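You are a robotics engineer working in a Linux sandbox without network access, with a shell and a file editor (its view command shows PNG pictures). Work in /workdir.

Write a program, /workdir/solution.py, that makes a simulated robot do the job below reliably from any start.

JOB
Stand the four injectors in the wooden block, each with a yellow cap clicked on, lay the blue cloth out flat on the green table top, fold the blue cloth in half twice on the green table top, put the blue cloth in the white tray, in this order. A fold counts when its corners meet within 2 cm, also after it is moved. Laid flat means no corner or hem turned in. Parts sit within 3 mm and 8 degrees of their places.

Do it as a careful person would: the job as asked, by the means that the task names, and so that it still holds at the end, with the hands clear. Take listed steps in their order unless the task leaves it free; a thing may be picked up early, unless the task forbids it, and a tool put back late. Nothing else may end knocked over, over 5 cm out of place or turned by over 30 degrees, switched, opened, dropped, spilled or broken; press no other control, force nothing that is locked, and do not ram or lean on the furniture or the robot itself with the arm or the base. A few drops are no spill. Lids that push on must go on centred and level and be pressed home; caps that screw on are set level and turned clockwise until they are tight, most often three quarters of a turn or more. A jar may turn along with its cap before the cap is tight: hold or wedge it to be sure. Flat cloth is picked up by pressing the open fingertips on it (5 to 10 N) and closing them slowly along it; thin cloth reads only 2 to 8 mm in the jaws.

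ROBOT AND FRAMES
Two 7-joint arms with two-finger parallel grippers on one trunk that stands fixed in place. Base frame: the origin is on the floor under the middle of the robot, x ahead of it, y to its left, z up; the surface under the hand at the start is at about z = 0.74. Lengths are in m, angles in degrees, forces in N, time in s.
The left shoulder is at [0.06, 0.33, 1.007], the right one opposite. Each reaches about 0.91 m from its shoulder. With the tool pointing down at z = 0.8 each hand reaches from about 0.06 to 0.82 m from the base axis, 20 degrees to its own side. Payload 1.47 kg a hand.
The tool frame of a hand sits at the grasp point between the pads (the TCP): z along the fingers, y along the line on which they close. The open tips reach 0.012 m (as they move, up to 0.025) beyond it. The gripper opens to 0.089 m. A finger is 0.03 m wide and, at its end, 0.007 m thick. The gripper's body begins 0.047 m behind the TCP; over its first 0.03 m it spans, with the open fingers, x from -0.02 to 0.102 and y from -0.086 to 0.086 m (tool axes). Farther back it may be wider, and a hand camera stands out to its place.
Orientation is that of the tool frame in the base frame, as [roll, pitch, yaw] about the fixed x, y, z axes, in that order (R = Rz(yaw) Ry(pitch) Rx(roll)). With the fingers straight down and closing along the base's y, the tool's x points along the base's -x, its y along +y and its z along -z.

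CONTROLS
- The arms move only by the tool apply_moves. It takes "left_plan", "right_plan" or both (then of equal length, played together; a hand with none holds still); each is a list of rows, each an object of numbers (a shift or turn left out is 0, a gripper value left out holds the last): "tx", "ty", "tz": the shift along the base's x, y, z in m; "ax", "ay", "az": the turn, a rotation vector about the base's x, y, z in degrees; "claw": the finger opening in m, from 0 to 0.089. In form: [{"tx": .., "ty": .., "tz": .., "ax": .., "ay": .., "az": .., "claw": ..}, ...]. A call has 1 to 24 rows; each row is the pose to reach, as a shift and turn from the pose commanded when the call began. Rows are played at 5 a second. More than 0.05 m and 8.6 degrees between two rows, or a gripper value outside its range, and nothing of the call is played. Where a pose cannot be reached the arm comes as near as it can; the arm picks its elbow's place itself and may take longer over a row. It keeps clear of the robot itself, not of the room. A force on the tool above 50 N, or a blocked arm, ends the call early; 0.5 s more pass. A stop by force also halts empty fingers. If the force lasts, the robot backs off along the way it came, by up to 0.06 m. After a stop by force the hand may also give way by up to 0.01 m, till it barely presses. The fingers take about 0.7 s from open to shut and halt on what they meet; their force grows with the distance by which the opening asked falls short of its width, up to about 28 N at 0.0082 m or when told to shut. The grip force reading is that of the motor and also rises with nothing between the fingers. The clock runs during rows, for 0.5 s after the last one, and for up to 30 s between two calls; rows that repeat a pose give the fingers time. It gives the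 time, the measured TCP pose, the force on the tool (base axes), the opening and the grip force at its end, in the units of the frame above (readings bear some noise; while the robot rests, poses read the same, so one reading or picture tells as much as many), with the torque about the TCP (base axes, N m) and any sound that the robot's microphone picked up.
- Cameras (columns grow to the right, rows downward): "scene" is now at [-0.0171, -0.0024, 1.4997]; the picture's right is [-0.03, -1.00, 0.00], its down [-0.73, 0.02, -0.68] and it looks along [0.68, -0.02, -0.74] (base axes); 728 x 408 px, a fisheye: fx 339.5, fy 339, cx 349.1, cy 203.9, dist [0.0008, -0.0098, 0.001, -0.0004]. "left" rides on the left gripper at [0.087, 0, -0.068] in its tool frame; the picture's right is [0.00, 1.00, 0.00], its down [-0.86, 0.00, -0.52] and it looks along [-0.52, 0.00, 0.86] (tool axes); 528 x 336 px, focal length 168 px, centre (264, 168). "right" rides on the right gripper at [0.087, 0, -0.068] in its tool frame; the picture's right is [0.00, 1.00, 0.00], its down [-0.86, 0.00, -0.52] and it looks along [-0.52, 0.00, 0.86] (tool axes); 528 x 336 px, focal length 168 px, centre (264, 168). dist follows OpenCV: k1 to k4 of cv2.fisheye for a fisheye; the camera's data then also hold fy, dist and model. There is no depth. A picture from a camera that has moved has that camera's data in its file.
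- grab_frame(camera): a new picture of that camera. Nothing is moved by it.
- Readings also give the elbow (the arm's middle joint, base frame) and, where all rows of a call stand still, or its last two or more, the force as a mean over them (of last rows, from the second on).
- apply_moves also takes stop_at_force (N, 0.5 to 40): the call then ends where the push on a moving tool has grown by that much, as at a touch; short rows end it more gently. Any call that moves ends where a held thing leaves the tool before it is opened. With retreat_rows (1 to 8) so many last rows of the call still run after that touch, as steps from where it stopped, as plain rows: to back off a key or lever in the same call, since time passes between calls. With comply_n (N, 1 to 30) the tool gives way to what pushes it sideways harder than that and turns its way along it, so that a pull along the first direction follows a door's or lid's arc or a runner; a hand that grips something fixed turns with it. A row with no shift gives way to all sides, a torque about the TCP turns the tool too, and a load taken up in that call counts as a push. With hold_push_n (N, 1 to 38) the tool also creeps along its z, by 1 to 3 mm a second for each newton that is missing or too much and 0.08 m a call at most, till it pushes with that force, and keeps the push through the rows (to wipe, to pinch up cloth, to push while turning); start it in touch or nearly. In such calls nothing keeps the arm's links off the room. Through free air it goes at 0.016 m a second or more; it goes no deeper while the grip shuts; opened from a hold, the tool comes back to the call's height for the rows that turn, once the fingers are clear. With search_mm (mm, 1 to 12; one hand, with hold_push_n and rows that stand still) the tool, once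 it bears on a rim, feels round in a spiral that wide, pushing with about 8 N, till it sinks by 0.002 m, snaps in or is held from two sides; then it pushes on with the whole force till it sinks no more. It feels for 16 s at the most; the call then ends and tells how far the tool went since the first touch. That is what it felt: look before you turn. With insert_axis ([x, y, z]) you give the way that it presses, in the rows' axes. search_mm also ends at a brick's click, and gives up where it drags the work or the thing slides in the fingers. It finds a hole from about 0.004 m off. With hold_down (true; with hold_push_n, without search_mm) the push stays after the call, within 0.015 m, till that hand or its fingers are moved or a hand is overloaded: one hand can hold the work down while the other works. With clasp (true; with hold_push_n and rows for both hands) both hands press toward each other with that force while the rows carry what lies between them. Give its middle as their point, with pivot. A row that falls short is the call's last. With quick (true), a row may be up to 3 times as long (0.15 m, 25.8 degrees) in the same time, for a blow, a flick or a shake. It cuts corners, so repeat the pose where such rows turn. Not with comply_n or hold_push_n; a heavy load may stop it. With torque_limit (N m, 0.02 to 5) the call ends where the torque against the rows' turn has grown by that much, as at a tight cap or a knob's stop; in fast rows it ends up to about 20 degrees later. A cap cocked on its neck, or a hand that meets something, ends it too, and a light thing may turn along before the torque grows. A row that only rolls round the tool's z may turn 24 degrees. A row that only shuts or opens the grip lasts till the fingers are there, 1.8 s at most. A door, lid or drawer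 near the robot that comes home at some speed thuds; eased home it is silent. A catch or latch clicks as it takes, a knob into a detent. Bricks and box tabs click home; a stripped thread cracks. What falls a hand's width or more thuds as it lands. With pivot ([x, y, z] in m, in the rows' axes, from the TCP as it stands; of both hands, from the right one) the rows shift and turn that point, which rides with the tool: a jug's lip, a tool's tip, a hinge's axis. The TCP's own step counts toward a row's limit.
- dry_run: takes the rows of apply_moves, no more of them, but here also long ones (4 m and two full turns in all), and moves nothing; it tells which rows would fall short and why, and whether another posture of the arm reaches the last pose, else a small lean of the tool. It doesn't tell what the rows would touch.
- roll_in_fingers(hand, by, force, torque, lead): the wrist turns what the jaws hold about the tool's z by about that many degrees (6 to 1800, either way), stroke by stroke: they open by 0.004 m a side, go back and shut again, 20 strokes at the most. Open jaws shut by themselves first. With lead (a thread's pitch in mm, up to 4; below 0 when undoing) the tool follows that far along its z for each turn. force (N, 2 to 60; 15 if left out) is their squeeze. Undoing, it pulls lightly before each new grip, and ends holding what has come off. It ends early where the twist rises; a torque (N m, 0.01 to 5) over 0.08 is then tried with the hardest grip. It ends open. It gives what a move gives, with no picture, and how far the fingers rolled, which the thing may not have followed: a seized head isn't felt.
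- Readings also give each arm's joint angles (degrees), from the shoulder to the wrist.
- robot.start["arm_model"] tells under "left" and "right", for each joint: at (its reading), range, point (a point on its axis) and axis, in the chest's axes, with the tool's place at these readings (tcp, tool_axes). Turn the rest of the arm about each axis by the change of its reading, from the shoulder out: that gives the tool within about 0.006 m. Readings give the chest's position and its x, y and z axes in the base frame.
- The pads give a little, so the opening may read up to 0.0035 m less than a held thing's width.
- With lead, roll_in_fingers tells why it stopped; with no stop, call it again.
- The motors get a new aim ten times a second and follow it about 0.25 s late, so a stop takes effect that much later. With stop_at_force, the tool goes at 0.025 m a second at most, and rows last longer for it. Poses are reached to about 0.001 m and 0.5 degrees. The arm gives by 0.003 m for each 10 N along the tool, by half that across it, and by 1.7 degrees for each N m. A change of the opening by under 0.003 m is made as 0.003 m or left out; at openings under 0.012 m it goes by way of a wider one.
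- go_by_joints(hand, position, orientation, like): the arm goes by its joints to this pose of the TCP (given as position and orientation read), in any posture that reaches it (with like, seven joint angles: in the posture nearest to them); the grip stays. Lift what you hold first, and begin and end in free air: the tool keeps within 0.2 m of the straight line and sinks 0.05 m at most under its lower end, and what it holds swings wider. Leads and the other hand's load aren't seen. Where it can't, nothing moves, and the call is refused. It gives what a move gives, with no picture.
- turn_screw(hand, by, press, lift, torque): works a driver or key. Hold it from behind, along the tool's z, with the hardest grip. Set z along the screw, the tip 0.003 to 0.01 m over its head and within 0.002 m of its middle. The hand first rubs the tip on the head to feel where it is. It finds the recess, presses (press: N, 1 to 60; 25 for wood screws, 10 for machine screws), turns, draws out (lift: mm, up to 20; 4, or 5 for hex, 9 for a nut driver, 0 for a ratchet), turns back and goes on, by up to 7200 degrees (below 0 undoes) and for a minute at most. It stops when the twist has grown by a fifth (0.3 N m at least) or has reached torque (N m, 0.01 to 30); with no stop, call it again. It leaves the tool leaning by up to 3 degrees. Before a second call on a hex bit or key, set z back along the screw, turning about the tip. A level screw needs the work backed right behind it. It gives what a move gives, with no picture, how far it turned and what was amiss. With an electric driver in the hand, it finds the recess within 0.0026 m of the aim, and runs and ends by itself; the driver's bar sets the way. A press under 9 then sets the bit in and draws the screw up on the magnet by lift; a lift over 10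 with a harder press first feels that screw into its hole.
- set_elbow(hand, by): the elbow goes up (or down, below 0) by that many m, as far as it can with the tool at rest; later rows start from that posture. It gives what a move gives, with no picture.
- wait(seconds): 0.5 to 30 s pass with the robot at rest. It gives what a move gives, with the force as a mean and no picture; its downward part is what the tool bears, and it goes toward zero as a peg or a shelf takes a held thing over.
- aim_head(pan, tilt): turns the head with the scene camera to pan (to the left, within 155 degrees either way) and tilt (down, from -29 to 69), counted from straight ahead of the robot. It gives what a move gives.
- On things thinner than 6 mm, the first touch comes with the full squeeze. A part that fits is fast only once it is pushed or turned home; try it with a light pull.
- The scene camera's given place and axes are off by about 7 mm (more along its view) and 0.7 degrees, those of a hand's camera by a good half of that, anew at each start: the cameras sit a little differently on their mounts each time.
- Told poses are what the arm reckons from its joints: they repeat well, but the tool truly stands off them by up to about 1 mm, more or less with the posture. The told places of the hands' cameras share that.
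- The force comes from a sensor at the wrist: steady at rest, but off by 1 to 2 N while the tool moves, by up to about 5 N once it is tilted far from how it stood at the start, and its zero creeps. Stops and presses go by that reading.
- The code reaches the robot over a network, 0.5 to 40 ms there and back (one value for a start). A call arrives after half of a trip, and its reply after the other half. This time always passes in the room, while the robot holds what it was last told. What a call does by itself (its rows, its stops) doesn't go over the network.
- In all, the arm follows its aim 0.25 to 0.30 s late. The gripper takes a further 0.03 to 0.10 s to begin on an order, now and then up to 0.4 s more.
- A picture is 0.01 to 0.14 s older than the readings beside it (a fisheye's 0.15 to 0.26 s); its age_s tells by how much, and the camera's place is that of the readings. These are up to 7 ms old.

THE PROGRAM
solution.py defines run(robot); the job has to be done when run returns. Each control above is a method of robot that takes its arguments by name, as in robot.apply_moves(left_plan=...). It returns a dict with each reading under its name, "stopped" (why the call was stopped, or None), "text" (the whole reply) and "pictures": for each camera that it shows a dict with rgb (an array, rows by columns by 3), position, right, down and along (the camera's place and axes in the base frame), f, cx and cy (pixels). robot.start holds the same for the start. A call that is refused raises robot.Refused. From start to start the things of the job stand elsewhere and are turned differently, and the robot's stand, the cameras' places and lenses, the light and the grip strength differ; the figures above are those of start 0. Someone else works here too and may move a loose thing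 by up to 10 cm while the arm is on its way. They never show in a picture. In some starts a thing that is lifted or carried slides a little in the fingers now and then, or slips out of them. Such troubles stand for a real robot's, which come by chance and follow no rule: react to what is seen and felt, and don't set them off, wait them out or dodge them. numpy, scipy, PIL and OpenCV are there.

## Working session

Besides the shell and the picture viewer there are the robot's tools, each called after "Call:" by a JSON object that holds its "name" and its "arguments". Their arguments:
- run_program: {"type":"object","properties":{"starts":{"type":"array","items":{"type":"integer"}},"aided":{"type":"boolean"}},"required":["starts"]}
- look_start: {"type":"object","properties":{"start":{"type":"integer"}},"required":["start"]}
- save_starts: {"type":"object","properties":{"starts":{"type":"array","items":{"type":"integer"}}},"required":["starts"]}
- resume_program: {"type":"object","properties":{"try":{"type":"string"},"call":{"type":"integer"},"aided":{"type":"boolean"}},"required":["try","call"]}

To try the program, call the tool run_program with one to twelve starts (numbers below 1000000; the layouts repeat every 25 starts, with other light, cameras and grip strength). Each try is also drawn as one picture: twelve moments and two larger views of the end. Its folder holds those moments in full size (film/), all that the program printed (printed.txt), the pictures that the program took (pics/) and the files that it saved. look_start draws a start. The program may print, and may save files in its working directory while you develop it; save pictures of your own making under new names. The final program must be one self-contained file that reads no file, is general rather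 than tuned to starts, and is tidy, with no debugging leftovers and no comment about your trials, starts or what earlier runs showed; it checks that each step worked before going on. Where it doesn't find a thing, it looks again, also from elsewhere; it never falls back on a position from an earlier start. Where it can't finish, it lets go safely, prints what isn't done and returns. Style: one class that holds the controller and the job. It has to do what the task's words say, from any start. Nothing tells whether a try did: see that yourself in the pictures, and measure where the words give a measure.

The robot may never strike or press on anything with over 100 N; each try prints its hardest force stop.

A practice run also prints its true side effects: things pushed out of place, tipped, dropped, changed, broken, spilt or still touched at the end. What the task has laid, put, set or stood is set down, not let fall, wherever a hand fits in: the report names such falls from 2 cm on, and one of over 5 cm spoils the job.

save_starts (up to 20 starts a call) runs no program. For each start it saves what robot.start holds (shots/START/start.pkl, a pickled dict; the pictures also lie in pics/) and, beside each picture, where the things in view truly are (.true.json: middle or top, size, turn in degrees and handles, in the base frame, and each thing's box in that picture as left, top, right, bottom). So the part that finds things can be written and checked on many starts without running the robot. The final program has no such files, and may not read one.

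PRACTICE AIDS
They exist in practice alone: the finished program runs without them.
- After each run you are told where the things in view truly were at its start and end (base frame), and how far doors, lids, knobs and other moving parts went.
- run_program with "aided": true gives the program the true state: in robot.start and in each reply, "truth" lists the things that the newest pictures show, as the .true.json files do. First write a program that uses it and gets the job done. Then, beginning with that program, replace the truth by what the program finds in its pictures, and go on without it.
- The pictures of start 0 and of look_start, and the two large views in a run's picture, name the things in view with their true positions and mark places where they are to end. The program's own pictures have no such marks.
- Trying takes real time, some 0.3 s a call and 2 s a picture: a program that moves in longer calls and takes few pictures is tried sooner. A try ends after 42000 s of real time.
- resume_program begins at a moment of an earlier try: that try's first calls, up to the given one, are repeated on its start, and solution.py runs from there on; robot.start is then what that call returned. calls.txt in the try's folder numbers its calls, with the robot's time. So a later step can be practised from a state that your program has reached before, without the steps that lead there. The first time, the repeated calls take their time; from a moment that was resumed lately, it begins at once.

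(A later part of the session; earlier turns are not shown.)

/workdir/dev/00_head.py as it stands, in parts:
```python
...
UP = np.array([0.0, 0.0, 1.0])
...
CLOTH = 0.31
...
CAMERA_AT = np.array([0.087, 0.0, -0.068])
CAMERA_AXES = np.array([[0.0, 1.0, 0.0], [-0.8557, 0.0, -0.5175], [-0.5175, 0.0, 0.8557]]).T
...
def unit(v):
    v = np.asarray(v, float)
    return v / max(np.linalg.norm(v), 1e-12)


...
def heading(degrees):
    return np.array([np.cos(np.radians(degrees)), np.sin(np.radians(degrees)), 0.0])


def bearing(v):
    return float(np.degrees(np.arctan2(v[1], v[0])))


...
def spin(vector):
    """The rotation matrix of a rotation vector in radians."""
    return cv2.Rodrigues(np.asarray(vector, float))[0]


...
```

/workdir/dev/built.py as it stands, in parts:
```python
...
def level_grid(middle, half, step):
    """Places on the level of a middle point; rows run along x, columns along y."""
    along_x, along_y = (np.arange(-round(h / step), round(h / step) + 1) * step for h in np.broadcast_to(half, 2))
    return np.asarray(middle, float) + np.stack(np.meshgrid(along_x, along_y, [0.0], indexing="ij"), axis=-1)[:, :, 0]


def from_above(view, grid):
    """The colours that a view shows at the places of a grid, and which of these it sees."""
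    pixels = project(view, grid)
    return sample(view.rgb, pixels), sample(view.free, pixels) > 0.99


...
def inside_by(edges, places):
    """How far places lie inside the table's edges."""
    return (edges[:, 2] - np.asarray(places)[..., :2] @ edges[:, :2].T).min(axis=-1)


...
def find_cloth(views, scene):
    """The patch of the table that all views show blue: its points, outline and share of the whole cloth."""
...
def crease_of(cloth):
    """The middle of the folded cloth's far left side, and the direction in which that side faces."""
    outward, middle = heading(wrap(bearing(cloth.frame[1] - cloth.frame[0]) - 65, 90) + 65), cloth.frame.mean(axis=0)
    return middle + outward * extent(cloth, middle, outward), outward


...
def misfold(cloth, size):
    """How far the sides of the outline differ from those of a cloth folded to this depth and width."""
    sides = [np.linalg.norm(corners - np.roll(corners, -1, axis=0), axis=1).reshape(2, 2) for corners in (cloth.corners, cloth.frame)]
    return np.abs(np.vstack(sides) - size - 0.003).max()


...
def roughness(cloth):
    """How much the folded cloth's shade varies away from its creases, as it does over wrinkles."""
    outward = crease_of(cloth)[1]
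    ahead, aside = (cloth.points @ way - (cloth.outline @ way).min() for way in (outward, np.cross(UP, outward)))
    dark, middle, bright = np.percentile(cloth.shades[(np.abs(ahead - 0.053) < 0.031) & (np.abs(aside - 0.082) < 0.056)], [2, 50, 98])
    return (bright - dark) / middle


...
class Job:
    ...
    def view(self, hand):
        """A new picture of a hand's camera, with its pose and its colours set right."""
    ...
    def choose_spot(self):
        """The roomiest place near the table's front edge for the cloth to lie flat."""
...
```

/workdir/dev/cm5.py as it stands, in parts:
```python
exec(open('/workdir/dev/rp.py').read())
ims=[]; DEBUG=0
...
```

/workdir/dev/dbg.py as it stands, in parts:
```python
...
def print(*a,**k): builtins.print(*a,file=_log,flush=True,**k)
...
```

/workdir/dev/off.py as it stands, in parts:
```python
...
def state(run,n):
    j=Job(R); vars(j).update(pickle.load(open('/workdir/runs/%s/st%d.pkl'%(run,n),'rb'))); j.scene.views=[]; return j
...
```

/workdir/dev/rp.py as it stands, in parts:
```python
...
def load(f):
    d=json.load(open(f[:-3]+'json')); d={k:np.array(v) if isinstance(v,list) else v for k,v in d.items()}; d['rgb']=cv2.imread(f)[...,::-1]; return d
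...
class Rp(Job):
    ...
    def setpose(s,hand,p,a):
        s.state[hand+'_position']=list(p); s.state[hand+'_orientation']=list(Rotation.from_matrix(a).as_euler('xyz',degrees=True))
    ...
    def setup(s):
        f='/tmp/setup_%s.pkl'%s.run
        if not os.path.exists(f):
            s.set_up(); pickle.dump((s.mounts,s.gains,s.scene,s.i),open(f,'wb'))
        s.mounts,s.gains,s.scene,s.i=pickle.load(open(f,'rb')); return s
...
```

View /workdir/pics/m.png

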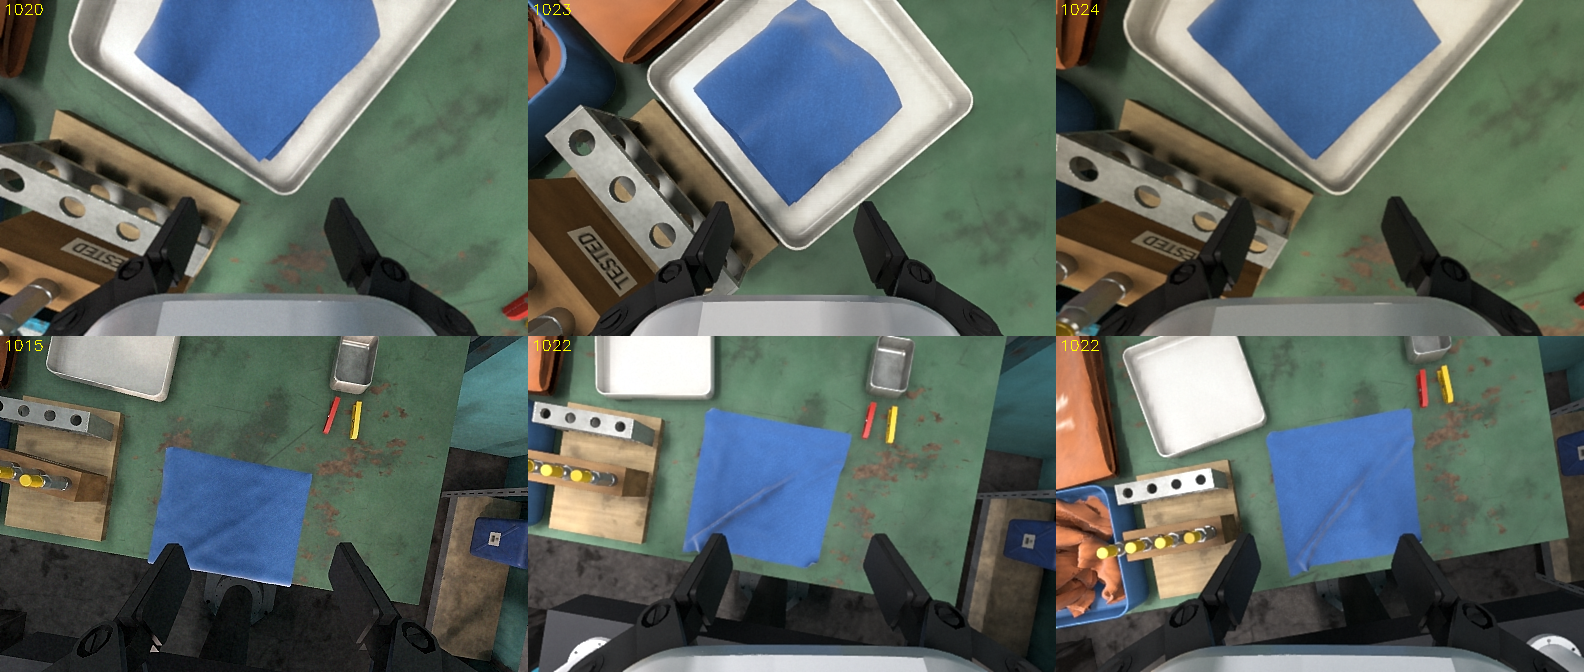

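```bash
cd /workdir && sed -n 1,18p dev/14_cloth.py; sed -n 50,283p dev/14_cloth.py | grep -v DEBUG
```

```text
    # ------------------------------------------------------------------ handling the cloth

    def choose_spot(self):
        """The roomiest place near the table's front edge for the cloth to lie flat."""
        scene, board = self.scene, self.scene.boxes["board"]
        grid = level_grid(at(board.top + [0.1, -0.4, 0], scene.table + 0.008), (0.3, 0.4), 0.005)
        views = [self.watch("right", at(board.top + [0.08, side, 0], scene.table + 0.36), grid[20:-20:20, 20:-20:20].reshape(-1, 3), attitude(0, -15))
                 for side in (-0.55, -0.4)]
        taken = ndimage.binary_dilation(evidence(views, "gaudy", grid)[0] > 0.45) & (inside_by(scene.edges, grid) > 0.02)
        taken |= np.min([box_distance(box, grid) for box in scene.boxes.values()], axis=0) < 0.003
        room = ndimage.distance_transform_cdt(~taken, metric="chessboard") * 0.005 - CLOTH / 2
        brink = np.abs(inside_by(scene.edges, grid) - CLOTH / 2 - 0.022)
        score = np.minimum(room, 0.04) - 2 * brink - 0.05 * np.abs(grid[..., 1] - board.top[1] + 0.35)
        self.taken = grid[taken]
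        self.spot = at(grid[np.unravel_index(np.argmax(score), score.shape)], scene.table)
        if DEBUG: print('spot', self.spot - board.top, room.flat[np.argmax(score)])

        return min(options, key=lambda option: option[0])

    def part_arms(self):
        """Take both hands out to their sides, whichever of them is in the other's way."""
        for hand in ("right", "left", "right"):
            self.park(hand)

    def come_down(self, poses, opening):
        """Bring the hands to poses just above the cloth, from their own sides if they meet closely; tell whether they got there."""
        if not all(within_reach(self.posture(hand, *pose), 25) for hand, pose in poses.items()):
            return False
        spare = max(0.16 - np.ptp([place[1] for place, _ in poses.values()]), 0) / 2 * (len(poses) - 1)
        middle = np.mean([place for place, _ in poses.values()], axis=0)
        above = {hand: self.leaning(hand, place + [0, SIDE[hand] * spare, 0.07] + (place - middle) * 3 * spare, axes) for hand, (place, axes) in poses.items()}
        order = sorted(poses, key=lambda hand: apart(self.position(hand), self.spot))
        for hands in (order, order[::-1]):
            if all(self.travel(hand, above[hand], opening) for hand in hands):
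                self.follow({hand: [(place + UP * 0.04, axes)] * bool(spare) + [(place, axes)] for hand, (place, axes) in poses.items()}, step=0.02)
                if all(np.linalg.norm(self.position(hand) - poses[hand][0]) < 0.012 for hand in poses):
                    return True
                self.follow({hand: [above[hand]] for hand in poses}, step=0.02)
            self.part_arms()
        return False

    def bear_down(self, hands, force):
        self.call("apply_moves", **{hand + "_plan": [{}] * 3 for hand in hands}, hold_push_n=force)

    def slide_fingers(self, hands, force, goal=0.0, still=np.zeros(3)):
        """Press the fingertips down, and close or open them slowly along what they rest on; still points to one that keeps its place."""
        self.bear_down(hands, force)
        for _ in range(4):
            start = min(map(self.width, hands))
            step = np.copysign(0.007, goal - start)
            openings = [width for width in np.arange(start + step, goal - step / 2, step) if width > 0.0125] + [goal] * (2 if goal else 4)
            shifts = [still[:2] * (max(start, 0.008) - max(width, 0.008)) * 0.52 + [0.0002 * (-1) ** index, 0] for index, width in enumerate(openings)]
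            rows = [dict(zip(("tx", "ty", "claw"), map(float, (*shift, width)))) for shift, width in zip(shifts, openings)]
            if not self.call("apply_moves", **{hand + "_plan": rows for hand in hands}, hold_push_n=force)["stopped"]:
                break

    def pinch(self, spots, opening=0.046, force=9, tries=3, widths=(0.0018, 0.0095), **options):
        """Press the open fingertips on the cloth and close them along it; spots gives each hand its place and yaw."""
        hands = list(spots)
        for wider, aside in ((0, 0), (0.007, 0.003), (0.014, -0.003))[:tries]:
            poses = {hand: self.pinch_pose(hand, spot + heading(yaw + 90) * aside, yaw, opening + wider, *pitches)
                     for hand, (spot, yaw, *pitches) in spots.items() if hand in hands}
            if max(cost for cost, _ in poses.values()) > 4 or not self.come_down({hand: poses[hand][1] for hand in hands}, opening + wider):
                return False
            self.slide_fingers(hands, force, **options)
            self.follow({hand: [self.position(hand) + UP * 0.012] for hand in hands}, step=0.01)
            hands = [hand for hand in hands if not widths[0] < self.width(hand) < widths[1]]
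            if not hands:
                return True
            self.let_go(*hands)
        return False

    def tips(self, hand):
        """Where the shut fingertips are."""
        return self.position(hand) + TIP * self.axes(hand)[:, 2]

    def has_cloth(self, *hands):
        return all(0.0008 < self.width(hand) < 0.02 for hand in hands)

    def pinch_tip(self, hand, tip, inward, goal, depth=0.031):
        """The spot for a ridge along the middle of a tip, with the yaw from which its heading turns best to the goal."""
        spot, turn = tip + inward * depth, wrap(goal - bearing(inward))
        azimuth = self.azimuth(hand, spot)
        turn += azimuth - self.azimuth(hand, self.spot)
        self.facing[hand] = min((0, 180), key=lambda flip: max(abs(wrap(bearing(inward) + flip - azimuth) + part * turn) for part in (0, 1)))
        return {hand: (spot, bearing(inward) + self.facing[hand])}

    def carry(self, paths, headings, step=0.03, roll=0.0):
        """Lead the fingertips through their points, the held cloth turned to these headings as far as the wrists allow."""
        poses = {}
        for hand, path in paths.items():
            axes, azimuth = self.axes(hand), self.azimuth(hand, self.position(hand))
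            yaw = azimuth + wrap(bearing(axes[:, 0] + np.cross(axes[:, 1], -UP)) - azimuth)
            yaw += wrap(headings[hand] + self.facing[hand] - yaw)
            yaws = [np.clip(yaw, *(self.azimuth(hand, point) + np.array([-155, 155]))) for point in path]
            poses[hand] = [self.leaning(hand, point, attitude(yaw, 0, roll), TIP) for point, yaw in zip(path, yaws)]
        self.follow(poses, step=step)
        return self.has_cloth(*paths)

    def lift(self, hands, by):
        self.follow({hand: [self.leaning(hand, self.tips(hand) + by, self.axes(hand), TIP)] for hand in hands}, step=0.02)

    def let_go(self, *hands, opening=0.03):
        self.grip(hands, opening)
        backs = {hand: self.position(hand) - self.axes(hand)[:, 2] * 0.045 for hand in hands}
        self.follow({hand: [back, back + UP * 0.05] for hand, back in backs.items()}, step=0.02)

    def release(self):
        """Bring the cloth down well within the table, if a hand still has it, and let go."""
        hands = [hand for hand in HANDS if self.has_cloth(hand)]
        for hand in set(HANDS) - set(hands):
            self.park(hand)
        if hands and max(self.tips(hand)[2] for hand in hands) > self.scene.table + 0.03:
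            middle = np.mean([self.tips(hand) for hand in hands], axis=0)
            ways = at(self.spot + [0.03, -0.03, 0], middle[2]) - middle, self.spot + [0.03, -0.03, 0.025] - middle
            self.follow({hand: [self.position(hand) + way for way in ways] for hand in hands}, step=0.03)
        if hands:
            self.let_go(*hands)
        if "left" in hands:
            self.park("left")

    def tighten(self, most):
        """Draw the hands apart until the cloth between them is taut; give half their distance."""
        way = unit(self.position("left") - self.position("right"))
        self.call("wait", seconds=0.5)
        rest = (self.force("right") - self.force("left")) @ way / 2
        while True:
            half = np.linalg.norm(self.tips("left") - self.tips("right")) / 2
            pull = (self.force("right") - self.force("left")) @ way / 2 - rest
            if pull > 0.8 or half > most or not self.has_cloth(*HANDS):
                return half
            if not self.follow({hand: [self.position(hand) + way * SIDE[hand] * 0.003] for hand in HANDS}):
                return half

    def clear_until(self, start, end):
        """The farthest point on the way from start to end that leaves room for the fingers."""
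        points = start + np.linspace(0, 1, 41)[:, None] * (end - start)
        room = np.minimum(np.linalg.norm(points[:, None, :2] - self.taken[:, :2], axis=2).min(axis=1) - 0.03, inside_by(self.scene.edges, points) - 0.012)
        blocked = np.flatnonzero(room < min(room[0], 0))
        return points[blocked[0] - 1] if len(blocked) else end

    def stroke_poses(self, hand, start, end, way, lean):
        """The poses with the shut fingertips just above the ends of a stroke, broadside to a direction and leaning that way."""
        options = []
        for shorter, side, tilt in product((0, 0.02, 0.04, 0.06), (90, -90), (lean, lean - 15, lean - 30)):
            axes = spin(np.cross(UP, [max(way[0], 0), way[1], 0]) * np.radians(tilt)) @ attitude(bearing(way) + side)
            poses = [self.leaning(hand, at(spot, self.scene.table + 0.009), axes, TIP) for spot in (start - way * shorter, end)]
            twist = abs(wrap(bearing(way) + side - self.azimuth(hand, start)))
            options.append((self.awkwardness(hand, poses, 0.0) + 40 * shorter + (lean - tilt) / 40 + twist / 400, poses))
        return min(options, key=lambda option: option[0])[1]

    def sweep(self, paths, force=7):
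        """Press the shut fingertips on the cloth at the first poses of their paths, and draw them along the others."""
        if not self.come_down({hand: path[0] for hand, path in paths.items()}, 0.0):
            return
        self.bear_down(paths, force)
        self.follow({hand: [(place + UP * (self.position(hand) - path[0][0]), axes) for place, axes in path[1:]] for hand, path in paths.items()},
                    step=0.015, hold_push_n=force, stop_at_force=18)
        self.lift(paths, UP * 0.07)

    def drag(self, strokes):
        """Draw the cloth along in straight strokes; strokes gives each hand its start and end."""
        middle, paths = np.mean([start for start, _ in strokes.values()], axis=0), {}
        for hand, (start, end) in strokes.items():
            way, lean = (start - middle, 12) if len(strokes) > 1 else (end - start, 0)
            paths[hand] = self.stroke_poses(hand, start, self.clear_until(start, end), unit(at(way, 0)), lean)
        self.sweep(paths)

    def rim_spot(self, cloth, way):
        """A place on the table just within the cloth's rim, as far out in a direction as there is one."""
        outline = cloth.outline[inside_by(self.scene.edges, cloth.outline) > 0]
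        offsets = outline - cloth.middle
        rim = outline[np.argmax(offsets @ way - 0.3 * np.abs(offsets @ np.cross(UP, way)))]
        return rim + inward_from(cloth, rim) * 0.02

    def fetch(self, cloth):
        """Drag the cloth by its rim across its spot, or lift it there from the tray or the board."""
        if min(box_distance(box, cloth.middle) for box in self.scene.boxes.values()) > 0.04:
            way = unit(at(self.spot + [0.04, 0, 0] - cloth.middle, 0))
            self.drag({"right": (self.rim_spot(cloth, heading(bearing(way) + 20)), self.spot + [0.04, 0, 0] + way * 0.09)})
            return
        self.park("right")
        spot = min((cloth.middle, *(cloth.middle + cloth.corners) / 2), key=lambda spot: self.pinch_pose("left", spot, 0, 0.046)[0])
        self.facing["left"] = 0
        if self.pinch({"left": (spot, 0)}, widths=(0.0015, 0.02)):
            self.carry({"left": [spot + [-0.03, -0.03, 0.3], self.spot + [0.15, 0, 0.3], self.spot + [0, -0.1, 0.02]]}, {"left": 0})

    def pull_out(self, cloth, direction, other=None):
        """Draw two places of the cloth's rim, opposite ones if no other is named, toward where they belong when it lies flat.

        The direction is turned sideways as far as it takes to keep the arms from crossing.
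        """
        for angle in np.linspace(direction, 90, 8):
            ways = dict(zip(HANDS, (heading(angle), heading(angle + 180 if other is None else other))))
            starts = {hand: self.rim_spot(cloth, way) for hand, way in ways.items()}
            if starts["left"][1] - starts["right"][1] > 0.045:
                break
        self.drag({hand: (starts[hand], self.spot + way * (CLOTH / 2 - 0.012) / np.abs(way).max()) for hand, way in ways.items()})

    def take_edge(self, cloth, edge):
        """Pinch the two corners at the ends of an edge."""
        spots = {}
        for hand, tip in zip(HANDS, edge):
            spots.update(self.pinch_tip(hand, tip, inward_from(cloth, tip), -SIDE[hand] * 135))
        return self.pinch(spots)

    def carry_edge(self, middles, half, turn=0.0):
        """Lead the middle of the edge that the hands hold through these points, turned so far from lying across."""
        return self.carry({hand: [middle + heading(turn + 90) * SIDE[hand] * half for middle in middles] for hand in HANDS},
                          {hand: turn - SIDE[hand] * 135 for hand in HANDS})

    def lay_flat(self):
        """Let the cloth hang from two corners in front of the table, and draw it on over the edge, which combs it out."""
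        left, right = map(self.tips, HANDS)
        half, turn = min(apart(left, right) / 2 - 0.005, 0.118), wrap(bearing(left - right) - 90)
        middle, brink = at((left + right) / 2, self.spot[2]), self.spot - [inside_by(self.scene.edges, self.spot), 0, 0]
        self.lift(HANDS, UP * 0.04)
        for part in (0.0, 0.33, 0.67, 1.0):
            if not self.carry_edge([middle + (self.spot - middle) * part + UP * (0.15 + 0.18 * part)], half, turn * (1 - part)):
                return False
        half = self.tighten(0.15)
        path = [(-0.035, 0.33), (-0.035, 0.14), (0.04, 0.07), (0.14, 0.03), (0.25, 0.012)]
        return self.carry_edge([brink + [x, 0, z] for x, z in path] + [self.spot + [0.135, 0, 0.005]], half)

    def shake_out(self, cloth):
        """Let the cloth hang from one corner, so that its folds fall open, and draw it on to the table again."""
        tip = min(cloth.corners, key=lambda corner: corner @ heading(15))
        if self.pinch(self.pinch_tip("right", tip, inward_from(cloth, tip), 90), 0.04, 5, widths=(0.0011, 0.0095)):
            path = [(0, -0.08, 0.2), (0, 0.08, 0.46), (0, 0.08, 0.4), (0.02, -0.05, 0.15), (0.03, -0.2, 0.02)]
            self.carry({"right": [self.spot + point for point in path]}, {"right": 90})

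    def turn_cloth(self, cloth, way):
        """Turn the cloth on the table by a quarter, to the left (1) or to the right (-1)."""
        paths = {}
        for hand in HANDS:
            radius = SIDE[hand] * np.clip(extent(cloth, cloth.middle, heading(90 - 45 * way) * SIDE[hand]) - 0.04, 0.07, 0.15)
            paths[hand] = [self.leaning(hand, at(middle + heading(90 + turn) * radius, self.scene.table + 0.009),
                                        attitude(self.azimuth(hand, self.spot) + turn), TIP)
                           for middle, turn in zip(np.linspace(cloth.middle, self.spot, 7), np.linspace(-45, 45, 7) * way)]
        self.sweep(paths)

    def wipe_hem(self, cloth):
        """Slide the cloth's near side out over the table's edge and back, which turns out a hem that lies under it."""
        starts = cloth.middle + (edge_of(cloth, -1) - cloth.middle) * [0.55, 0.7, 0]
        self.drag({hand: (start, start - [0.1, 0, 0]) for hand, start in zip(HANDS, starts)})
        self.release()
        self.pull_out(self.see_cloth(), 45, -45)
```

```bash
cd /workdir && cat > /tmp/r9.py <<'E'
exec(open('/workdir/dev/rp.py').read())
S=sys.argv[1]
j=Rp('164_start'+S).setup(); j.scene.heaps=[]; j.choose_spot(); print('spot',j.spot,inside_by(j.scene.edges,j.spot))
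num=lambda f:int(os.path.basename(f).split('_')[0])
R=[f for f in j.files if 'right' in f and num(f)>100]; i=0; out=[]; ims=[]
while i<len(R)-1:
    if num(R[i+1])-num(R[i])>7: i+=1; continue
    views=[]
    for f in R[i:i+2]:
        j.i=j.files.index(f); j.state['right_gripper_width']=0.089
        p=load(f); a=np.array([p['right'],p['down'],p['along']]).T@CAMERA_AXES.T; j.setpose('right',p['position']-a@CAMERA_AT,a)
        views.append(j.view('right'))
    c=find_cloth(views,j.scene); n=num(R[i]); i+=2
    if c is None: continue
    T=j.spot+np.array([heading(a) for a in (-135,-45,45,135)])*CLOTH/np.sqrt(2)
    sizes=np.linalg.norm(c.frame[:2]-c.frame[1:3],axis=1)
    out.append((n,c.share,np.linalg.norm(c.corners-c.frame,axis=1),CLOTH+.003-sizes.min(),(sizes.prod()-c.share*CLOTH**2)/2/CLOTH,np.linalg.norm(c.corners-T,axis=1).max(),c.whole,misfold(c,(CLOTH/2,CLOTH)),misfold(c,(CLOTH/2,CLOTH/2))))
    im=from_above(views[-1],level_grid(j.spot,(0.2,0.2),0.002))[0].clip(0,255).astype(np.uint8)[::-1,::-1,::-1].copy(); ims.append(im)
    pickle.dump((out,ims),open('/tmp/seq%s.pkl'%S,'wb'))
E
(timeout 150 python3 /tmp/r9.py 1015 | tail -2) & timeout 150 python3 /tmp/r9.py 1022 | tail -2; wait
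cat > /tmp/p9.py <<'E'
import pickle,sys
for S in sys.argv[1:]:
    out,ims=pickle.load(open('/tmp/seq%s.pkl'%S,'rb')); print('\n==',S,len(out)); last=out[0][0]
    for n,sh,c,sz,ms,miss,wh,m1,m2 in out:
        t='%d:%.2f'%(n,sh)
        if sh>0.9: t+='[c%d@%d s%d m%d x%d]'%(round(c.max()*1e3),c.argmax(),sz*1e3,round(ms*1e3),miss*1e3)
        if m1<0.03: t+='<F1 %d>'%(m1*1e3)
        if m2<0.03: t+='<F2 %d>'%(m2*1e3)
        print(t+('' if wh else '?'),end=' ')
E
python3 /tmp/p9.py 1015 1022
```

```text
cal right [ 0.0014 -0.0014  0.0094  0.0037  0.0068  0.0023]
cal left [ 0.0004 -0.0029  0.0044  0.0021  0.0027 -0.0036]
cal right [-0.0038  0.0029  0.0042  0.0012 -0.0066 -0.    ]
cal left [ 0.0002  0.0012 -0.008   0.0005  0.0054 -0.0006]
Traceback (most recent call last):
  File "/tmp/r9.py", line 3, in <module>
    j=Rp('164_start'+S).setup(); j.scene.heaps=[]; j.choose_spot(); print('spot',j.spot,inside_by(j.scene.edges,j.spot))
                                                   ~~~~~~~~~~~~~^^
  File "<string>", line 1829, in choose_spot
  File "<string>", line 1227, in watch
  File "<string>", line 1197, in view
  File "<string>", line 18, in call
AssertionError: ({'camera': 'right'}, '/workdir/runs/164_start1015/pics/072_left.png')
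Traceback (most recent call last):
  File "/tmp/r9.py", line 3, in <module>
    j=Rp('164_start'+S).setup(); j.scene.heaps=[]; j.choose_spot(); print('spot',j.spot,inside_by(j.scene.edges,j.spot))
                                                   ~~~~~~~~~~~~~^^
  File "<string>", line 1829, in choose_spot
  File "<string>", line 1227, in watch
  File "<string>", line 1197, in view
  File "<string>", line 18, in call
AssertionError: ({'camera': 'right'}, '/workdir/runs/164_start1022/pics/072_left.png')
Traceback (most recent call last):
  File "/tmp/p9.py", line 3, in <module>
    out,ims=pickle.load(open('/tmp/seq%s.pkl'%S,'rb')); print('\n==',S,len(out)); last=out[0][0]
                        ~~~~^^^^^^^^^^^^^^^^^^^^^^^^^
FileNotFoundError: [Errno 2] No such file or directory: '/tmp/seq1015.pkl'
```

```bash
cd /workdir && python3 - <<'E'
s=open('/tmp/r9.py').read()
s=s.replace("j.scene.heaps=[]; j.choose_spot()","j.scene.heaps=[]; j.i=next(i for i,f in enumerate(j.files) if i>20 and 'right' in f); j.choose_spot()")
s=s.replace("    pickle.dump((out","pickle.dump((out")
open('/tmp/r9.py','w').write(s)
E
(timeout 120 python3 /tmp/r9.py 1015 | grep spot) & timeout 120 python3 /tmp/r9.py 1022 | grep spot; wait; python3 /tmp/p9.py 1015 1022
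```

```text
spot [ 0.015 -0.35  -0.012] 0.020000000000000018
spot [0.4959 0.0261 0.74  ] 0.17789441102860376
spot [ 0.005 -0.355 -0.012] 0.015000000000000013
spot [0.5851 0.0203 0.74  ] 0.1751371533161677

== 1015 150
559:0.27? 565:0.28 571:0.24 585:0.50 602:0.62 619:0.72 636:0.80 652:0.80 689:0.88 704:0.86 720:0.92[c17@1 s18 m12 x26] 737:0.91[c8@0 s31 m4 x24] 752:0.74 767:0.92[c13@1 s29 m4 x40] 784:0.86 800:0.88 816:0.71 831:1.03[c9@3 s-2 m4 x7] 846:1.03[c8@3 s-2 m4 x7] 862:1.04[c6@1 s-3 m1 x7] 883:0.53<F1 6> 926:0.28<F2 17> 934:0.27<F2 18> 952:0.41 969:0.39 986:0.41 1003:0.43 1019:0.48 1036:0.57 1052:0.50 1069:0.60 1085:0.60 1112:0.87 1129:0.90 1144:0.91[c39@2 s6 m22 x37] 1160:0.90 1187:0.87 1201:0.87 1215:0.85 1244:0.89 1260:0.88 1274:0.94[c24@3 s1 m11 x24] 1290:0.96[c21@2 s0 m10 x17] 1305:0.95[c13@3 s0 m10 x16] 1322:0.95[c18@0 s4 m10 x23] 1337:0.76 1353:1.00[c14@0 s0 m7 x86] 1370:0.98[c19@0 s3 m7 x39] 1384:0.78 1399:1.02[c11@2 s0 m2 x16] 1416:1.00[c14@0 s-1 m5 x14] 1430:1.03[c13@2 s-5 m3 x4] 1445:1.02[c13@2 s-2 m3 x6] 1460:1.02[c16@3 s-1 m3 x11] 1476:0.81 1491:1.04[c18@3 s-2 m2 x17] 1506:1.03[c15@3 s-3 m2 x10] 1520:1.02[c13@3 s-3 m3 x9] 1536:1.02[c15@3 s-1 m2 x12] 1552:1.01[c15@0 s0 m4 x10] 1567:0.79 1583:1.03[c16@0 s-2 m2 x12] 1599:1.03[c16@0 s-3 m3 x12] 1614:1.03[c16@0 s-3 m3 x15] 1630:1.02[c15@0 s-2 m3 x12] 1660:0.96[c41@1 s-1 m12 x27] 1674:0.95[c20@1 s7 m9 x31] 1689:0.96[c33@1 s0 m11 x30] 1704:0.97[c18@3 s0 m10 x18] 1718:0.98[c24@1 s1 m8 x19] 1734:0.99[c21@2 s4 m6 x23] 1749:0.81 1765:1.03[c13@2 s-3 m3 x16] 1781:1.01[c17@0 s-3 m5 x18] 1796:1.02[c13@2 s-4 m5 x9] 1812:1.01[c13@2 s-2 m5 x8] 1828:1.01[c18@1 s-1 m5 x18] 1842:0.80 1859:1.03[c13@1 s-4 m4 x86] 1874:1.03[c14@0 s-3 m4 x32] 1888:0.82 1904:1.04[c17@0 s-4 m2 x10] 1918:1.03[c16@0 s-2 m4 x9] 1936:1.02[c14@0 s-1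 m1 x12] 1950:1.02[c17@0 s-3 m7 x7] 1966:0.99[c24@3 s0 m7 x26] 1980:0.81 1995:1.03[c15@3 s-3 m3 x10] 2012:1.03[c15@3 s-3 m4 x8] 2027:1.02[c16@3 s-3 m3 x10] 2043:1.03[c15@3 s-3 m4 x9] 2072:0.94[c36@2 s6 m10 x30] 2087:0.94[c20@3 s3 m14 x24] 2102:0.97[c22@2 s-1 m9 x20] 2118:1.00[c14@0 s-1 m6 x7] 2134:1.00[c14@0 s-1 m4 x10] 2151:0.99[c20@3 s3 m5 x24] 2165:0.80 2180:1.02[c16@3 s-2 m4 x14] 2195:1.02[c13@3 s-2 m3 x11] 2211:1.02[c18@3 s-2 m5 x15] 2225:1.01[c14@3 s-2 m5 x10] 2242:1.01[c18@2 s-1 m5 x16] 2256:0.82 2272:1.03[c13@2 s-2 m3 x10] 2287:1.02[c15@2 s-2 m4 x10] 2301:1.03[c14@2 s-4 m4 x7] 2318:1.02[c13@2 s-2 m4 x6] 2332:1.01[c18@1 s1 m4 x23] 2347:0.81 2363:1.03[c16@1 s-2 m2 x14] 2378:1.02[c20@1 s-4 m6 x14] 2394:1.03[c18@1 s-3 m3 x13] 2408:1.01[c15@1 s-2 m6 x8] 2423:1.02[c18@0 s1 m4 x18] 2437:0.80 2453:1.03[c17@0 s-2 m4 x7] 2469:1.03[c16@0 s-2 m2 x10] 2483:1.03[c17@0 s-3 m5 x7] 2499:1.03[c18@0 s-2 m3 x12] 2536:0.88 2550:0.86 2564:0.87 2593:0.83 2607:0.78 2638:0.36 2654:0.44 2670:0.43 2686:0.44 2703:0.43 2720:0.41 2737:0.32 2752:0.30 2778:0.74 2794:0.74 2810:0.71 2827:0.77 2854:0.83 2868:0.93[c35@3 s4 m13 x35] 2882:0.98[c24@2 s0 m6 x20] 2897:0.96[c17@2 s1 m10 x20] 2913:0.97[c20@2 s1 m10 x17] 2929:0.97[c21@3 s4 m8 x25] 2943:0.79 2959:1.02[c17@3 s-2 m4 x14] 2974:1.02[c20@3 s-4 m5 x15] 2989:1.01[c18@3 s-4 m7 x8] 3004:1.01[c18@3 s-2 m5 x13] 3021:1.00[c17@0 s1 m4 x16] 3036:0.80 
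== 1022 144
489:0.25 498:0.27 504:0.23 520:0.57 537:0.62 553:0.74 578:0.94[c16@1 s0 m13 x22] 593:0.96[c21@3 s-1 m11 x17] 609:1.02[c6@0 s-2 m3 x6] 630:0.53<F1 6> 673:0.27<F2 7> 726:0.25<F2 11> 731:0.24<F2 17> 753:0.31 769:0.24 786:0.32 803:0.39 819:0.54 836:0.42 867:0.54 884:0.57 902:0.56 919:0.58 935:0.63 952:0.67 983:0.64 1000:0.63 1016:0.64 1032:0.62 1052:0.55 1081:0.87 1098:0.88 1112:0.89 1128:0.90[c28@0 s9 m13 x46] 1145:0.78 1159:0.97[c27@3 s0 m9 x23] 1174:0.95[c22@0 s3 m9 x25] 1191:1.00[c24@3 s1 m5 x16] 1205:1.02[c16@3 s-3 m4 x11] 1220:1.01[c17@0 s0 m3 x13] 1236:0.83 1250:1.03[c16@0 s-4 m3 x13] 1264:1.02[c16@0 s-2 m6 x11] 1280:1.03[c16@0 s-2 m3 x12] 1297:1.02[c15@0 s-4 m6 x9] 1313:1.01[c16@1 s0 m5 x15] 1329:0.85 1343:1.02[c24@1 s-3 m4 x49] 1359:1.01[c18@1 s-2 m6 x14] 1375:1.01[c19@1 s-2 m4 x15] 1389:1.02[c17@1 s-2 m6 x10] 1404:1.01[c18@2 s0 m5 x14] 1421:0.84 1435:1.03[c20@2 s-2 m3 x21] 1449:1.02[c22@2 s-4 m6 x13] 1465:1.02[c17@2 s-2 m3 x12] 1481:1.00[c18@2 s-4 m9 x16] 1509:0.95[c24@1 s2 m10 x36] 1524:0.99[c15@3 s-4 m11 x17] 1538:1.02[c15@3 s-1 m2 x8] 1552:1.02[c16@3 s-5 m7 x9] 1567:1.03[c18@3 s-2 m3 x11] 1583:1.02[c17@0 s0 m3 x13] 1598:0.84 1614:1.04[c16@0 s-4 m2 x10] 1628:1.04[c20@0 s-4 m3 x16] 1644:1.01[c16@0 s-2 m6 x12] 1660:1.03[c20@0 s-3 m3 x18] 1675:1.02[c16@1 s0 m3 x13] 1691:0.85 1705:1.03[c20@1 s-3 m4 x47] 1720:0.98[c21@3 s-2 m9 x19] 1736:1.02[c18@1 s-4 m6 x14] 1752:1.02[c18@1 s-2 m4 x12] 1768:1.02[c16@2 s-2 m4 x12] 1784:0.84 1799:1.03[c15@2 s-2 m3 x15] 1814:1.02[c15@2 s-3 m4 x17] 1830:1.03[c16@2 s-4 m5 x15] 1844:1.02[c15@2 s-2 m4 x10] 1859:1.02[c18@3 s0 m3 x10] 1875:0.84 1890:1.04[c18@3 s-5 m2 x14] 1904:1.04[c18@3 s-5 m3 x11] 1919:1.02[c18@3 s-4 m7 x12] 1935:1.03[c18@3 s-4 m4 x15] 1963:0.93[c33@2 s7 m12 x30] 1979:0.91[c17@2 s8 m10 x40] 1994:0.94[c31@0 s-1 m13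 x34] 2010:1.00[c16@0 s-5 m10 x18] 2024:1.01[c24@0 s-3 m7 x22] 2038:0.97[c34@3 s-2 m11 x34] 2052:0.84 2067:1.03[c17@3 s-4 m3 x23] 2084:1.00[c26@3 s-2 m6 x23] 2098:1.00[c15@3 s-2 m8 x12] 2112:1.02[c16@3 s-5 m5 x12] 2126:1.02[c18@2 s-1 m5 x15] 2141:0.84 2156:1.03[c15@2 s-4 m4 x21] 2173:1.02[c16@0 s-2 m4 x21] 2187:1.00[c16@2 s-4 m9 x14] 2202:1.02[c13@2 s-2 m4 x12] 2220:1.00[c23@1 s0 m5 x29] 2234:0.84 2249:1.03[c15@1 s-1 m2 x15] 2265:1.02[c19@3 s-3 m4 x18] 2280:1.01[c16@1 s-5 m8 x11] 2294:1.01[c18@1 s-5 m7 x12] 2309:1.01[c21@0 s1 m3 x20] 2323:0.83 2338:1.04[c16@0 s-5 m3 x12] 2354:1.04[c16@0 s-4 m3 x13] 2368:1.02[c15@0 s-2 m6 x11] 2383:1.03[c15@0 s-3 m3 x11] 2422:0.86 2436:0.93[c46@0 s-1 m20 x44] 2450:0.90 2465:0.91[c35@0 s3 m18 x27] 2481:0.82 2495:1.00[c31@0 s-3 m8 x43] 2511:0.98[c30@0 s-1 m9 x36] 2527:1.02[c19@0 s-7 m7 x18] 2541:1.02[c18@0 s-3 m4 x20] 2557:1.02[c18@1 s-1 m4 x19] 2573:0.86 2587:1.04[c15@1 s-5 m3 x20] 2601:1.00[c19@1 s-2 m8 x15] 2616:1.03[c16@1 s-4 m5 x8] 2633:1.02[c16@1 s-2 m4 x15] 2649:1.02[c16@2 s-2 m4 x12] 2665:0.85 2679:1.04[c15@2 s-4 m4 x19] 2694:1.02[c16@2 s-5 m5 x17] 2710:1.03[c15@2 s-3 m6 x13] 2724:1.02[c14@2 s-2 m4 x11] 2740:1.02[c18@3 s0 m3 x13] 2756:0.84 2771:1.04[c18@3 s-5 m5 x12] 2785:1.03[c16@3 s-2 m3 x7] 2800:1.03[c20@3 s-4 m5 x20] 2816:1.03[c15@3 s-2 m4 x7] 2852:0.96[c21@2 s4 m10 x51] 2870:0.96[c38@0 s-3 m13 x40] 
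```

```bash
cd /workdir && cat > /tmp/r10.py <<'E'
exec(open('/workdir/dev/rp.py').read())
num=lambda f:int(os.path.basename(f).split('_')[0]); rows=[]
for S,N in (('1015',[1399,1430,1491,1583,1904,1995,2272,2453,2959]),('1022',[1205,1250,1435,1614,1799,1890,2338,2679,2785])):
    j=Rp('164_start'+S).setup(); R=[f for f in j.files if 'right' in f and num(f)>100]; r1=[];r2=[]
    for n in N:
        i=[num(f) for f in R].index(n); views=[]
        for f in R[i:i+2]:
            j.i=j.files.index(f); j.state['right_gripper_width']=0.089
            p=load(f); a=np.array([p['right'],p['down'],p['along']]).T@CAMERA_AXES.T; j.setpose('right',p['position']-a@CAMERA_AT,a)
            views.append(j.view('right'))
        c=find_cloth(views,j.scene); k=np.argmax(np.linalg.norm(c.corners-c.frame,axis=1))
        for v,r in zip(views,(r1,r2)):
            im=from_above(v,level_grid(c.frame[k]+unit(c.middle-c.frame[k])*0.025,0.042,0.0005))[0]; im=(im*1.3).clip(0,255).astype(np.uint8)[::-1,::-1,::-1][:166,:166].copy(); cv2.putText(im,str(n),(3,12),0,.4,(0,255,255),1); r.append(im)
    rows+=[np.hstack(r1),np.hstack(r2)]
cv2.imwrite('/workdir/pics/m.png',np.vstack(rows))
E
timeout 60 python3 /tmp/r10.py >/dev/null; (for s in 1016 1019 1017 1018; do timeout 60 python3 /tmp/r9.py $s >/dev/null; done) & for s in 1020 1023 1021 1024; do timeout 60 python3 /tmp/r9.py $s >/dev/null; done; wait; python3 /tmp/p9.py 1016 1019 1020 1023 1017 1018 1021 1024 | sed -E 's/ s-?[0-9]+ m[0-9]+ x[0-9]+//g; s/[0-9]+:0\./\./g;s/[0-9]+:1\./1./g'
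```

```text
== 1016 73
.25 .23 .21 .33 .58 .71 .74 .75 .92[c27@1] .96[c12@3] 1.02[c13@0] 1.02[c7@0] 1.03[c11@0] 1.02[c19@1] .90 1.04[c8@3] 1.04[c7@3] .53<F1 6> .34 .38 .39 .42 .42 .44 .42 .55 .60 .58 .64 .71 .68 .62 .57 .67 .74 .73 .67 .67 .76 .77 .97[c36@2] 1.00[c25@2] 1.01[c28@2] .98[c16@2] 1.01[c11@0] 1.01[c12@3] .87 1.04[c9@3] 1.04[c10@1] .53<F1 6> .32 .39 .42 .40 .45 .47 .51 .42 .45 .47 .69 .75 .75 .75 .82 .82 .84 .84 .96[c20@1] 1.03[c10@0] 1.04[c4@3] .53<F1 6> .27<F2 7> 
== 1019 110
.27? .28 .25 .66 .80 .96[c17@1] 1.02[c18@3] 1.04[c10@2] 1.04[c10@2] .53<F1 7> .27<F2 9> .27<F2 8> .31 .31 .30 .37 .38 .36 .48 .59 .63 .54 .66 .65 .96[c28@2] .97[c18@0] 1.03[c10@2] 1.03[c10@2] .53<F1 5> .27<F2 6> .27<F2 7> .36 .37 .40 .42 .41 .43 .45 .61 .62 .62 .61 .58 .61 .92[c23@1] .94[c28@3] 1.02[c7@3] 1.02[c8@1] .53<F1 7> .31 .40 .51 .62 .61 .30 .43 .38 .40 .42 .47 .48 .49 .94[c42@1] .94[c26@0] .96[c35@1] .95[c34@1] .93[c38@1] .95[c33@0] .81 1.04[c12@3] 1.03[c9@2] 1.04[c8@3] .53<F1 7> .28<F2 15> .28<F2 15> .39 .38 .40 .44 .49 .50 .45 .93[c22@1] .97[c26@3] 1.03[c8@1] .53<F1 7> .28<F2 17> .28<F2 15> .35 .41 .38 .42 .63 .62 .61 .65 .68 .64 .82 .90[c22@0] .93[c38@1] .92[c16@1] .92[c29@1] .96[c40@0] .82 1.04[c8@0] 1.02[c10@0] 1.03[c7@1] .54<F1 6> .27<F2 5> 
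== 1020 37
.28? .29 .26 .46 .56 .79 .99[c15@0] 1.00[c17@3] 1.03[c6@3] .53<F1 7> .26<F2 13> .27<F2 21> .25<F2 19> .21 .29 .31 .31 .33 .34 .38 .40 .34 .35 .32 .32 .58 .81 .74 .69 .74 .74 .68 .88 .96[c20@3] 1.02[c7@1] .53<F1 5> .25<F2 10> 
== 1023 55
.25? .25 .23 .47 .59 .71 .78 .77 .76 .76 .93[c31@2] .97[c26@2] .96[c27@2] .96[c30@2] .96[c29@2] .98[c26@3] .80 1.02[c13@0] 1.02[c13@0] 1.03[c6@3] .53<F1 6> .35 .34 .38 .36 .39 .60 .66 .70 .67 .69 .67 .34 .39 .35 .37 .43 .33 .38 .36 .47 .47 .32 .42 .50 .51 .64 .75 .76 .79 .91[c48@1] .95[c23@3] 1.02[c6@3] .53<F1 7> .26<F2 10> 
== 1017 11
.25 .25 .22 .33 .57 .78 .96[c21@0] 1.01[c13@3] 1.04[c7@0] .53<F1 6> .27<F2 6> 
== 1018 10
.29 .29 .27 .60 .72 .89 1.03[c12@0] 1.03[c6@1] .53<F1 4> .27<F2 8> 
== 1021 33
.24 .25 .24 .64 .54 .69 .70 .74 .76 .94[c14@3] 1.00[c16@3] 1.03[c6@3] .52<F1 5> .30 .34 .34 .55 .58 .60 .65 .65 .61 .87 .87 .86 .87 .75 .97[c21@0] .97[c18@0] .99[c18@1] .99[c10@0] .52<F1 4> .27<F2 6> 
== 1024 14
.22 .21 .21 .35 .46 .51 .49 .73 .89 .98[c20@1] 1.02[c11@0] 1.03[c7@0] .52<F1 5> .27<F2 4> 
```

View /workdir/pics/m.png

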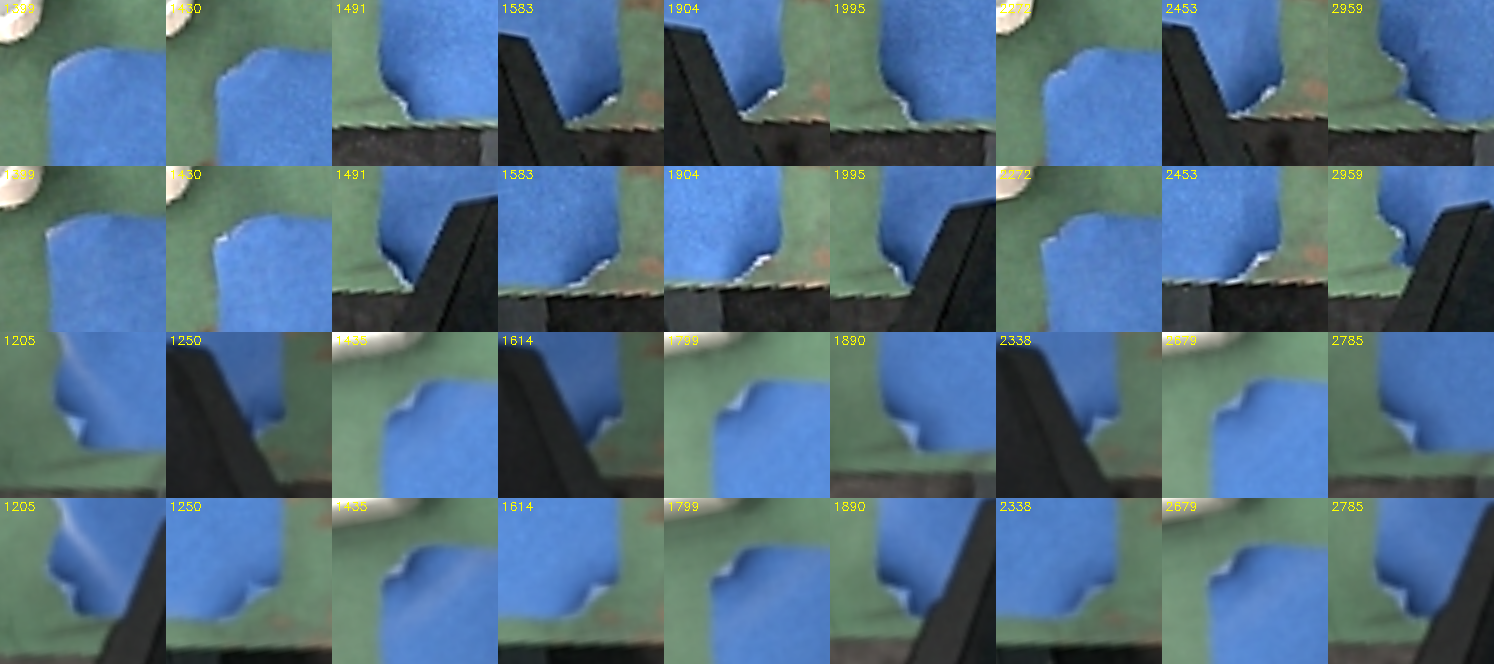

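```bash
cd /workdir && timeout 40 python3 - <<'E'
import glob,re,os
res=[]
for f in glob.glob('runs/1[2-6]*/log.txt'):
    L=open(f).read().split('\n'); seq=[]
    for a,b in zip(L,L[1:]):
        m=re.match(r'#(\d+) \d+s CLOTH ([\d.]+)',a); k=re.match(r'\s+flat ([\d.]+)',b)
        if m and k and float(m[2])>1.005: seq.append((int(m[1]),float(k[1])))
    run=[]
    for n,u in seq+[(0,0)]:
        if u>0.0115: run.append((n,u))
        else:
            if len(run)>=6: res.append((run[0][0],f,len(run),run[-1][0],n,[round(u*1e3) for _,u in run][:14]))
            run=[]
for r in sorted(res)[:25]: print(r)
E
cat > /tmp/r11.py <<'E'
exec(open('/workdir/dev/rp.py').read())
DEBUG=0
num=lambda f:int(os.path.basename(f).split('_')[0]); rows=[[],[]]
for S in ('1016','1017','1018','1019','1021','1024','1020','1023'):
    j=Rp('164_start'+S).setup()
    def V(f):
        h='left' if 'left' in f else 'right'; j.i=j.files.index(f); j.state[h+'_gripper_width']=0.089
        p=load(f); a=np.array([p['right'],p['down'],p['along']]).T@CAMERA_AXES.T; j.setpose(h,p['position']-a@CAMERA_AT,a); return j.view(h)
    R=[f for f in j.files if 'right' in f]; t=S
    for fs,row in zip((R[-2:],j.files[-3:-1]),rows):
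        views=[V(f) for f in fs]; c=find_cloth(views,j.scene); o=crease_of(c)[1]
        a,b=c.outline@o,c.outline@np.cross(UP,o)
        t+=' | sh %.3f mis %.0f ptp %.0f %.0f sides %s r %.2f'%(c.share,misfold(c,(.155,.155))*1e3,np.ptp(a)*1e3,np.ptp(b)*1e3,(np.linalg.norm(c.corners-np.roll(c.corners,-1,0),axis=1)*1e3).round(),roughness(c))
        g=c.middle+level_grid(np.zeros(3),0.1,0.001)@spin([0,0,np.radians(bearing(o))]).T
        im=from_above(views[-1],g)[0]; m=np.median(c.shades); im=((im[...,2]/m-0.7)/0.6*255).clip(0,255).astype(np.uint8)[::-1,::-1][:198,:198].copy(); cv2.putText(im,S,(3,12),0,.4,128,1); row.append(im)
    print(t)
cv2.imwrite('/workdir/pics/m.png',np.vstack([np.hstack(r) for r in rows]))
E
timeout 60 python3 /tmp/r11.py
```

```text
1016 | sh 0.268 mis 8 ptp 166 161 sides [152. 158. 156. 150.] r 0.20 | sh 0.245 mis 16 ptp 157 158 sides [155. 153. 142. 148.] r 0.11
1017 | sh 0.267 mis 6 ptp 163 164 sides [156. 152. 157. 153.] r 0.23 | sh 0.244 mis 13 ptp 153 160 sides [155. 145. 146. 145.] r 0.19
1018 | sh 0.266 mis 8 ptp 164 163 sides [154. 153. 159. 150.] r 0.12 | sh 0.248 mis 12 ptp 155 159 sides [152. 146. 146. 150.] r 0.06
1019 | sh 0.269 mis 6 ptp 163 163 sides [156. 157. 152. 155.] r 0.32 | sh 0.245 mis 11 ptp 154 159 sides [153. 150. 148. 147.] r 0.12
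1021 | sh 0.270 mis 7 ptp 165 161 sides [153. 151. 157. 156.] r 0.22 | sh 0.245 mis 12 ptp 153 163 sides [152. 148. 153. 146.] r 0.19
1024 | sh 0.265 mis 4 ptp 162 160 sides [154. 154. 154. 154.] r 0.24 | sh 0.238 mis 20 ptp 151 161 sides [150. 138. 147. 149.] r 0.05
1020 | sh 0.254 mis 11 ptp 157 158 sides [147. 150. 151. 154.] r 0.13 | sh 0.235 mis 18 ptp 148 166 sides [146. 142. 140. 143.] r 0.05
1023 | sh 0.262 mis 10 ptp 162 165 sides [162. 150. 148. 154.] r 0.16 | sh 0.251 mis 16 ptp 152 167 sides [158. 146. 142. 146.] r 0.07
```

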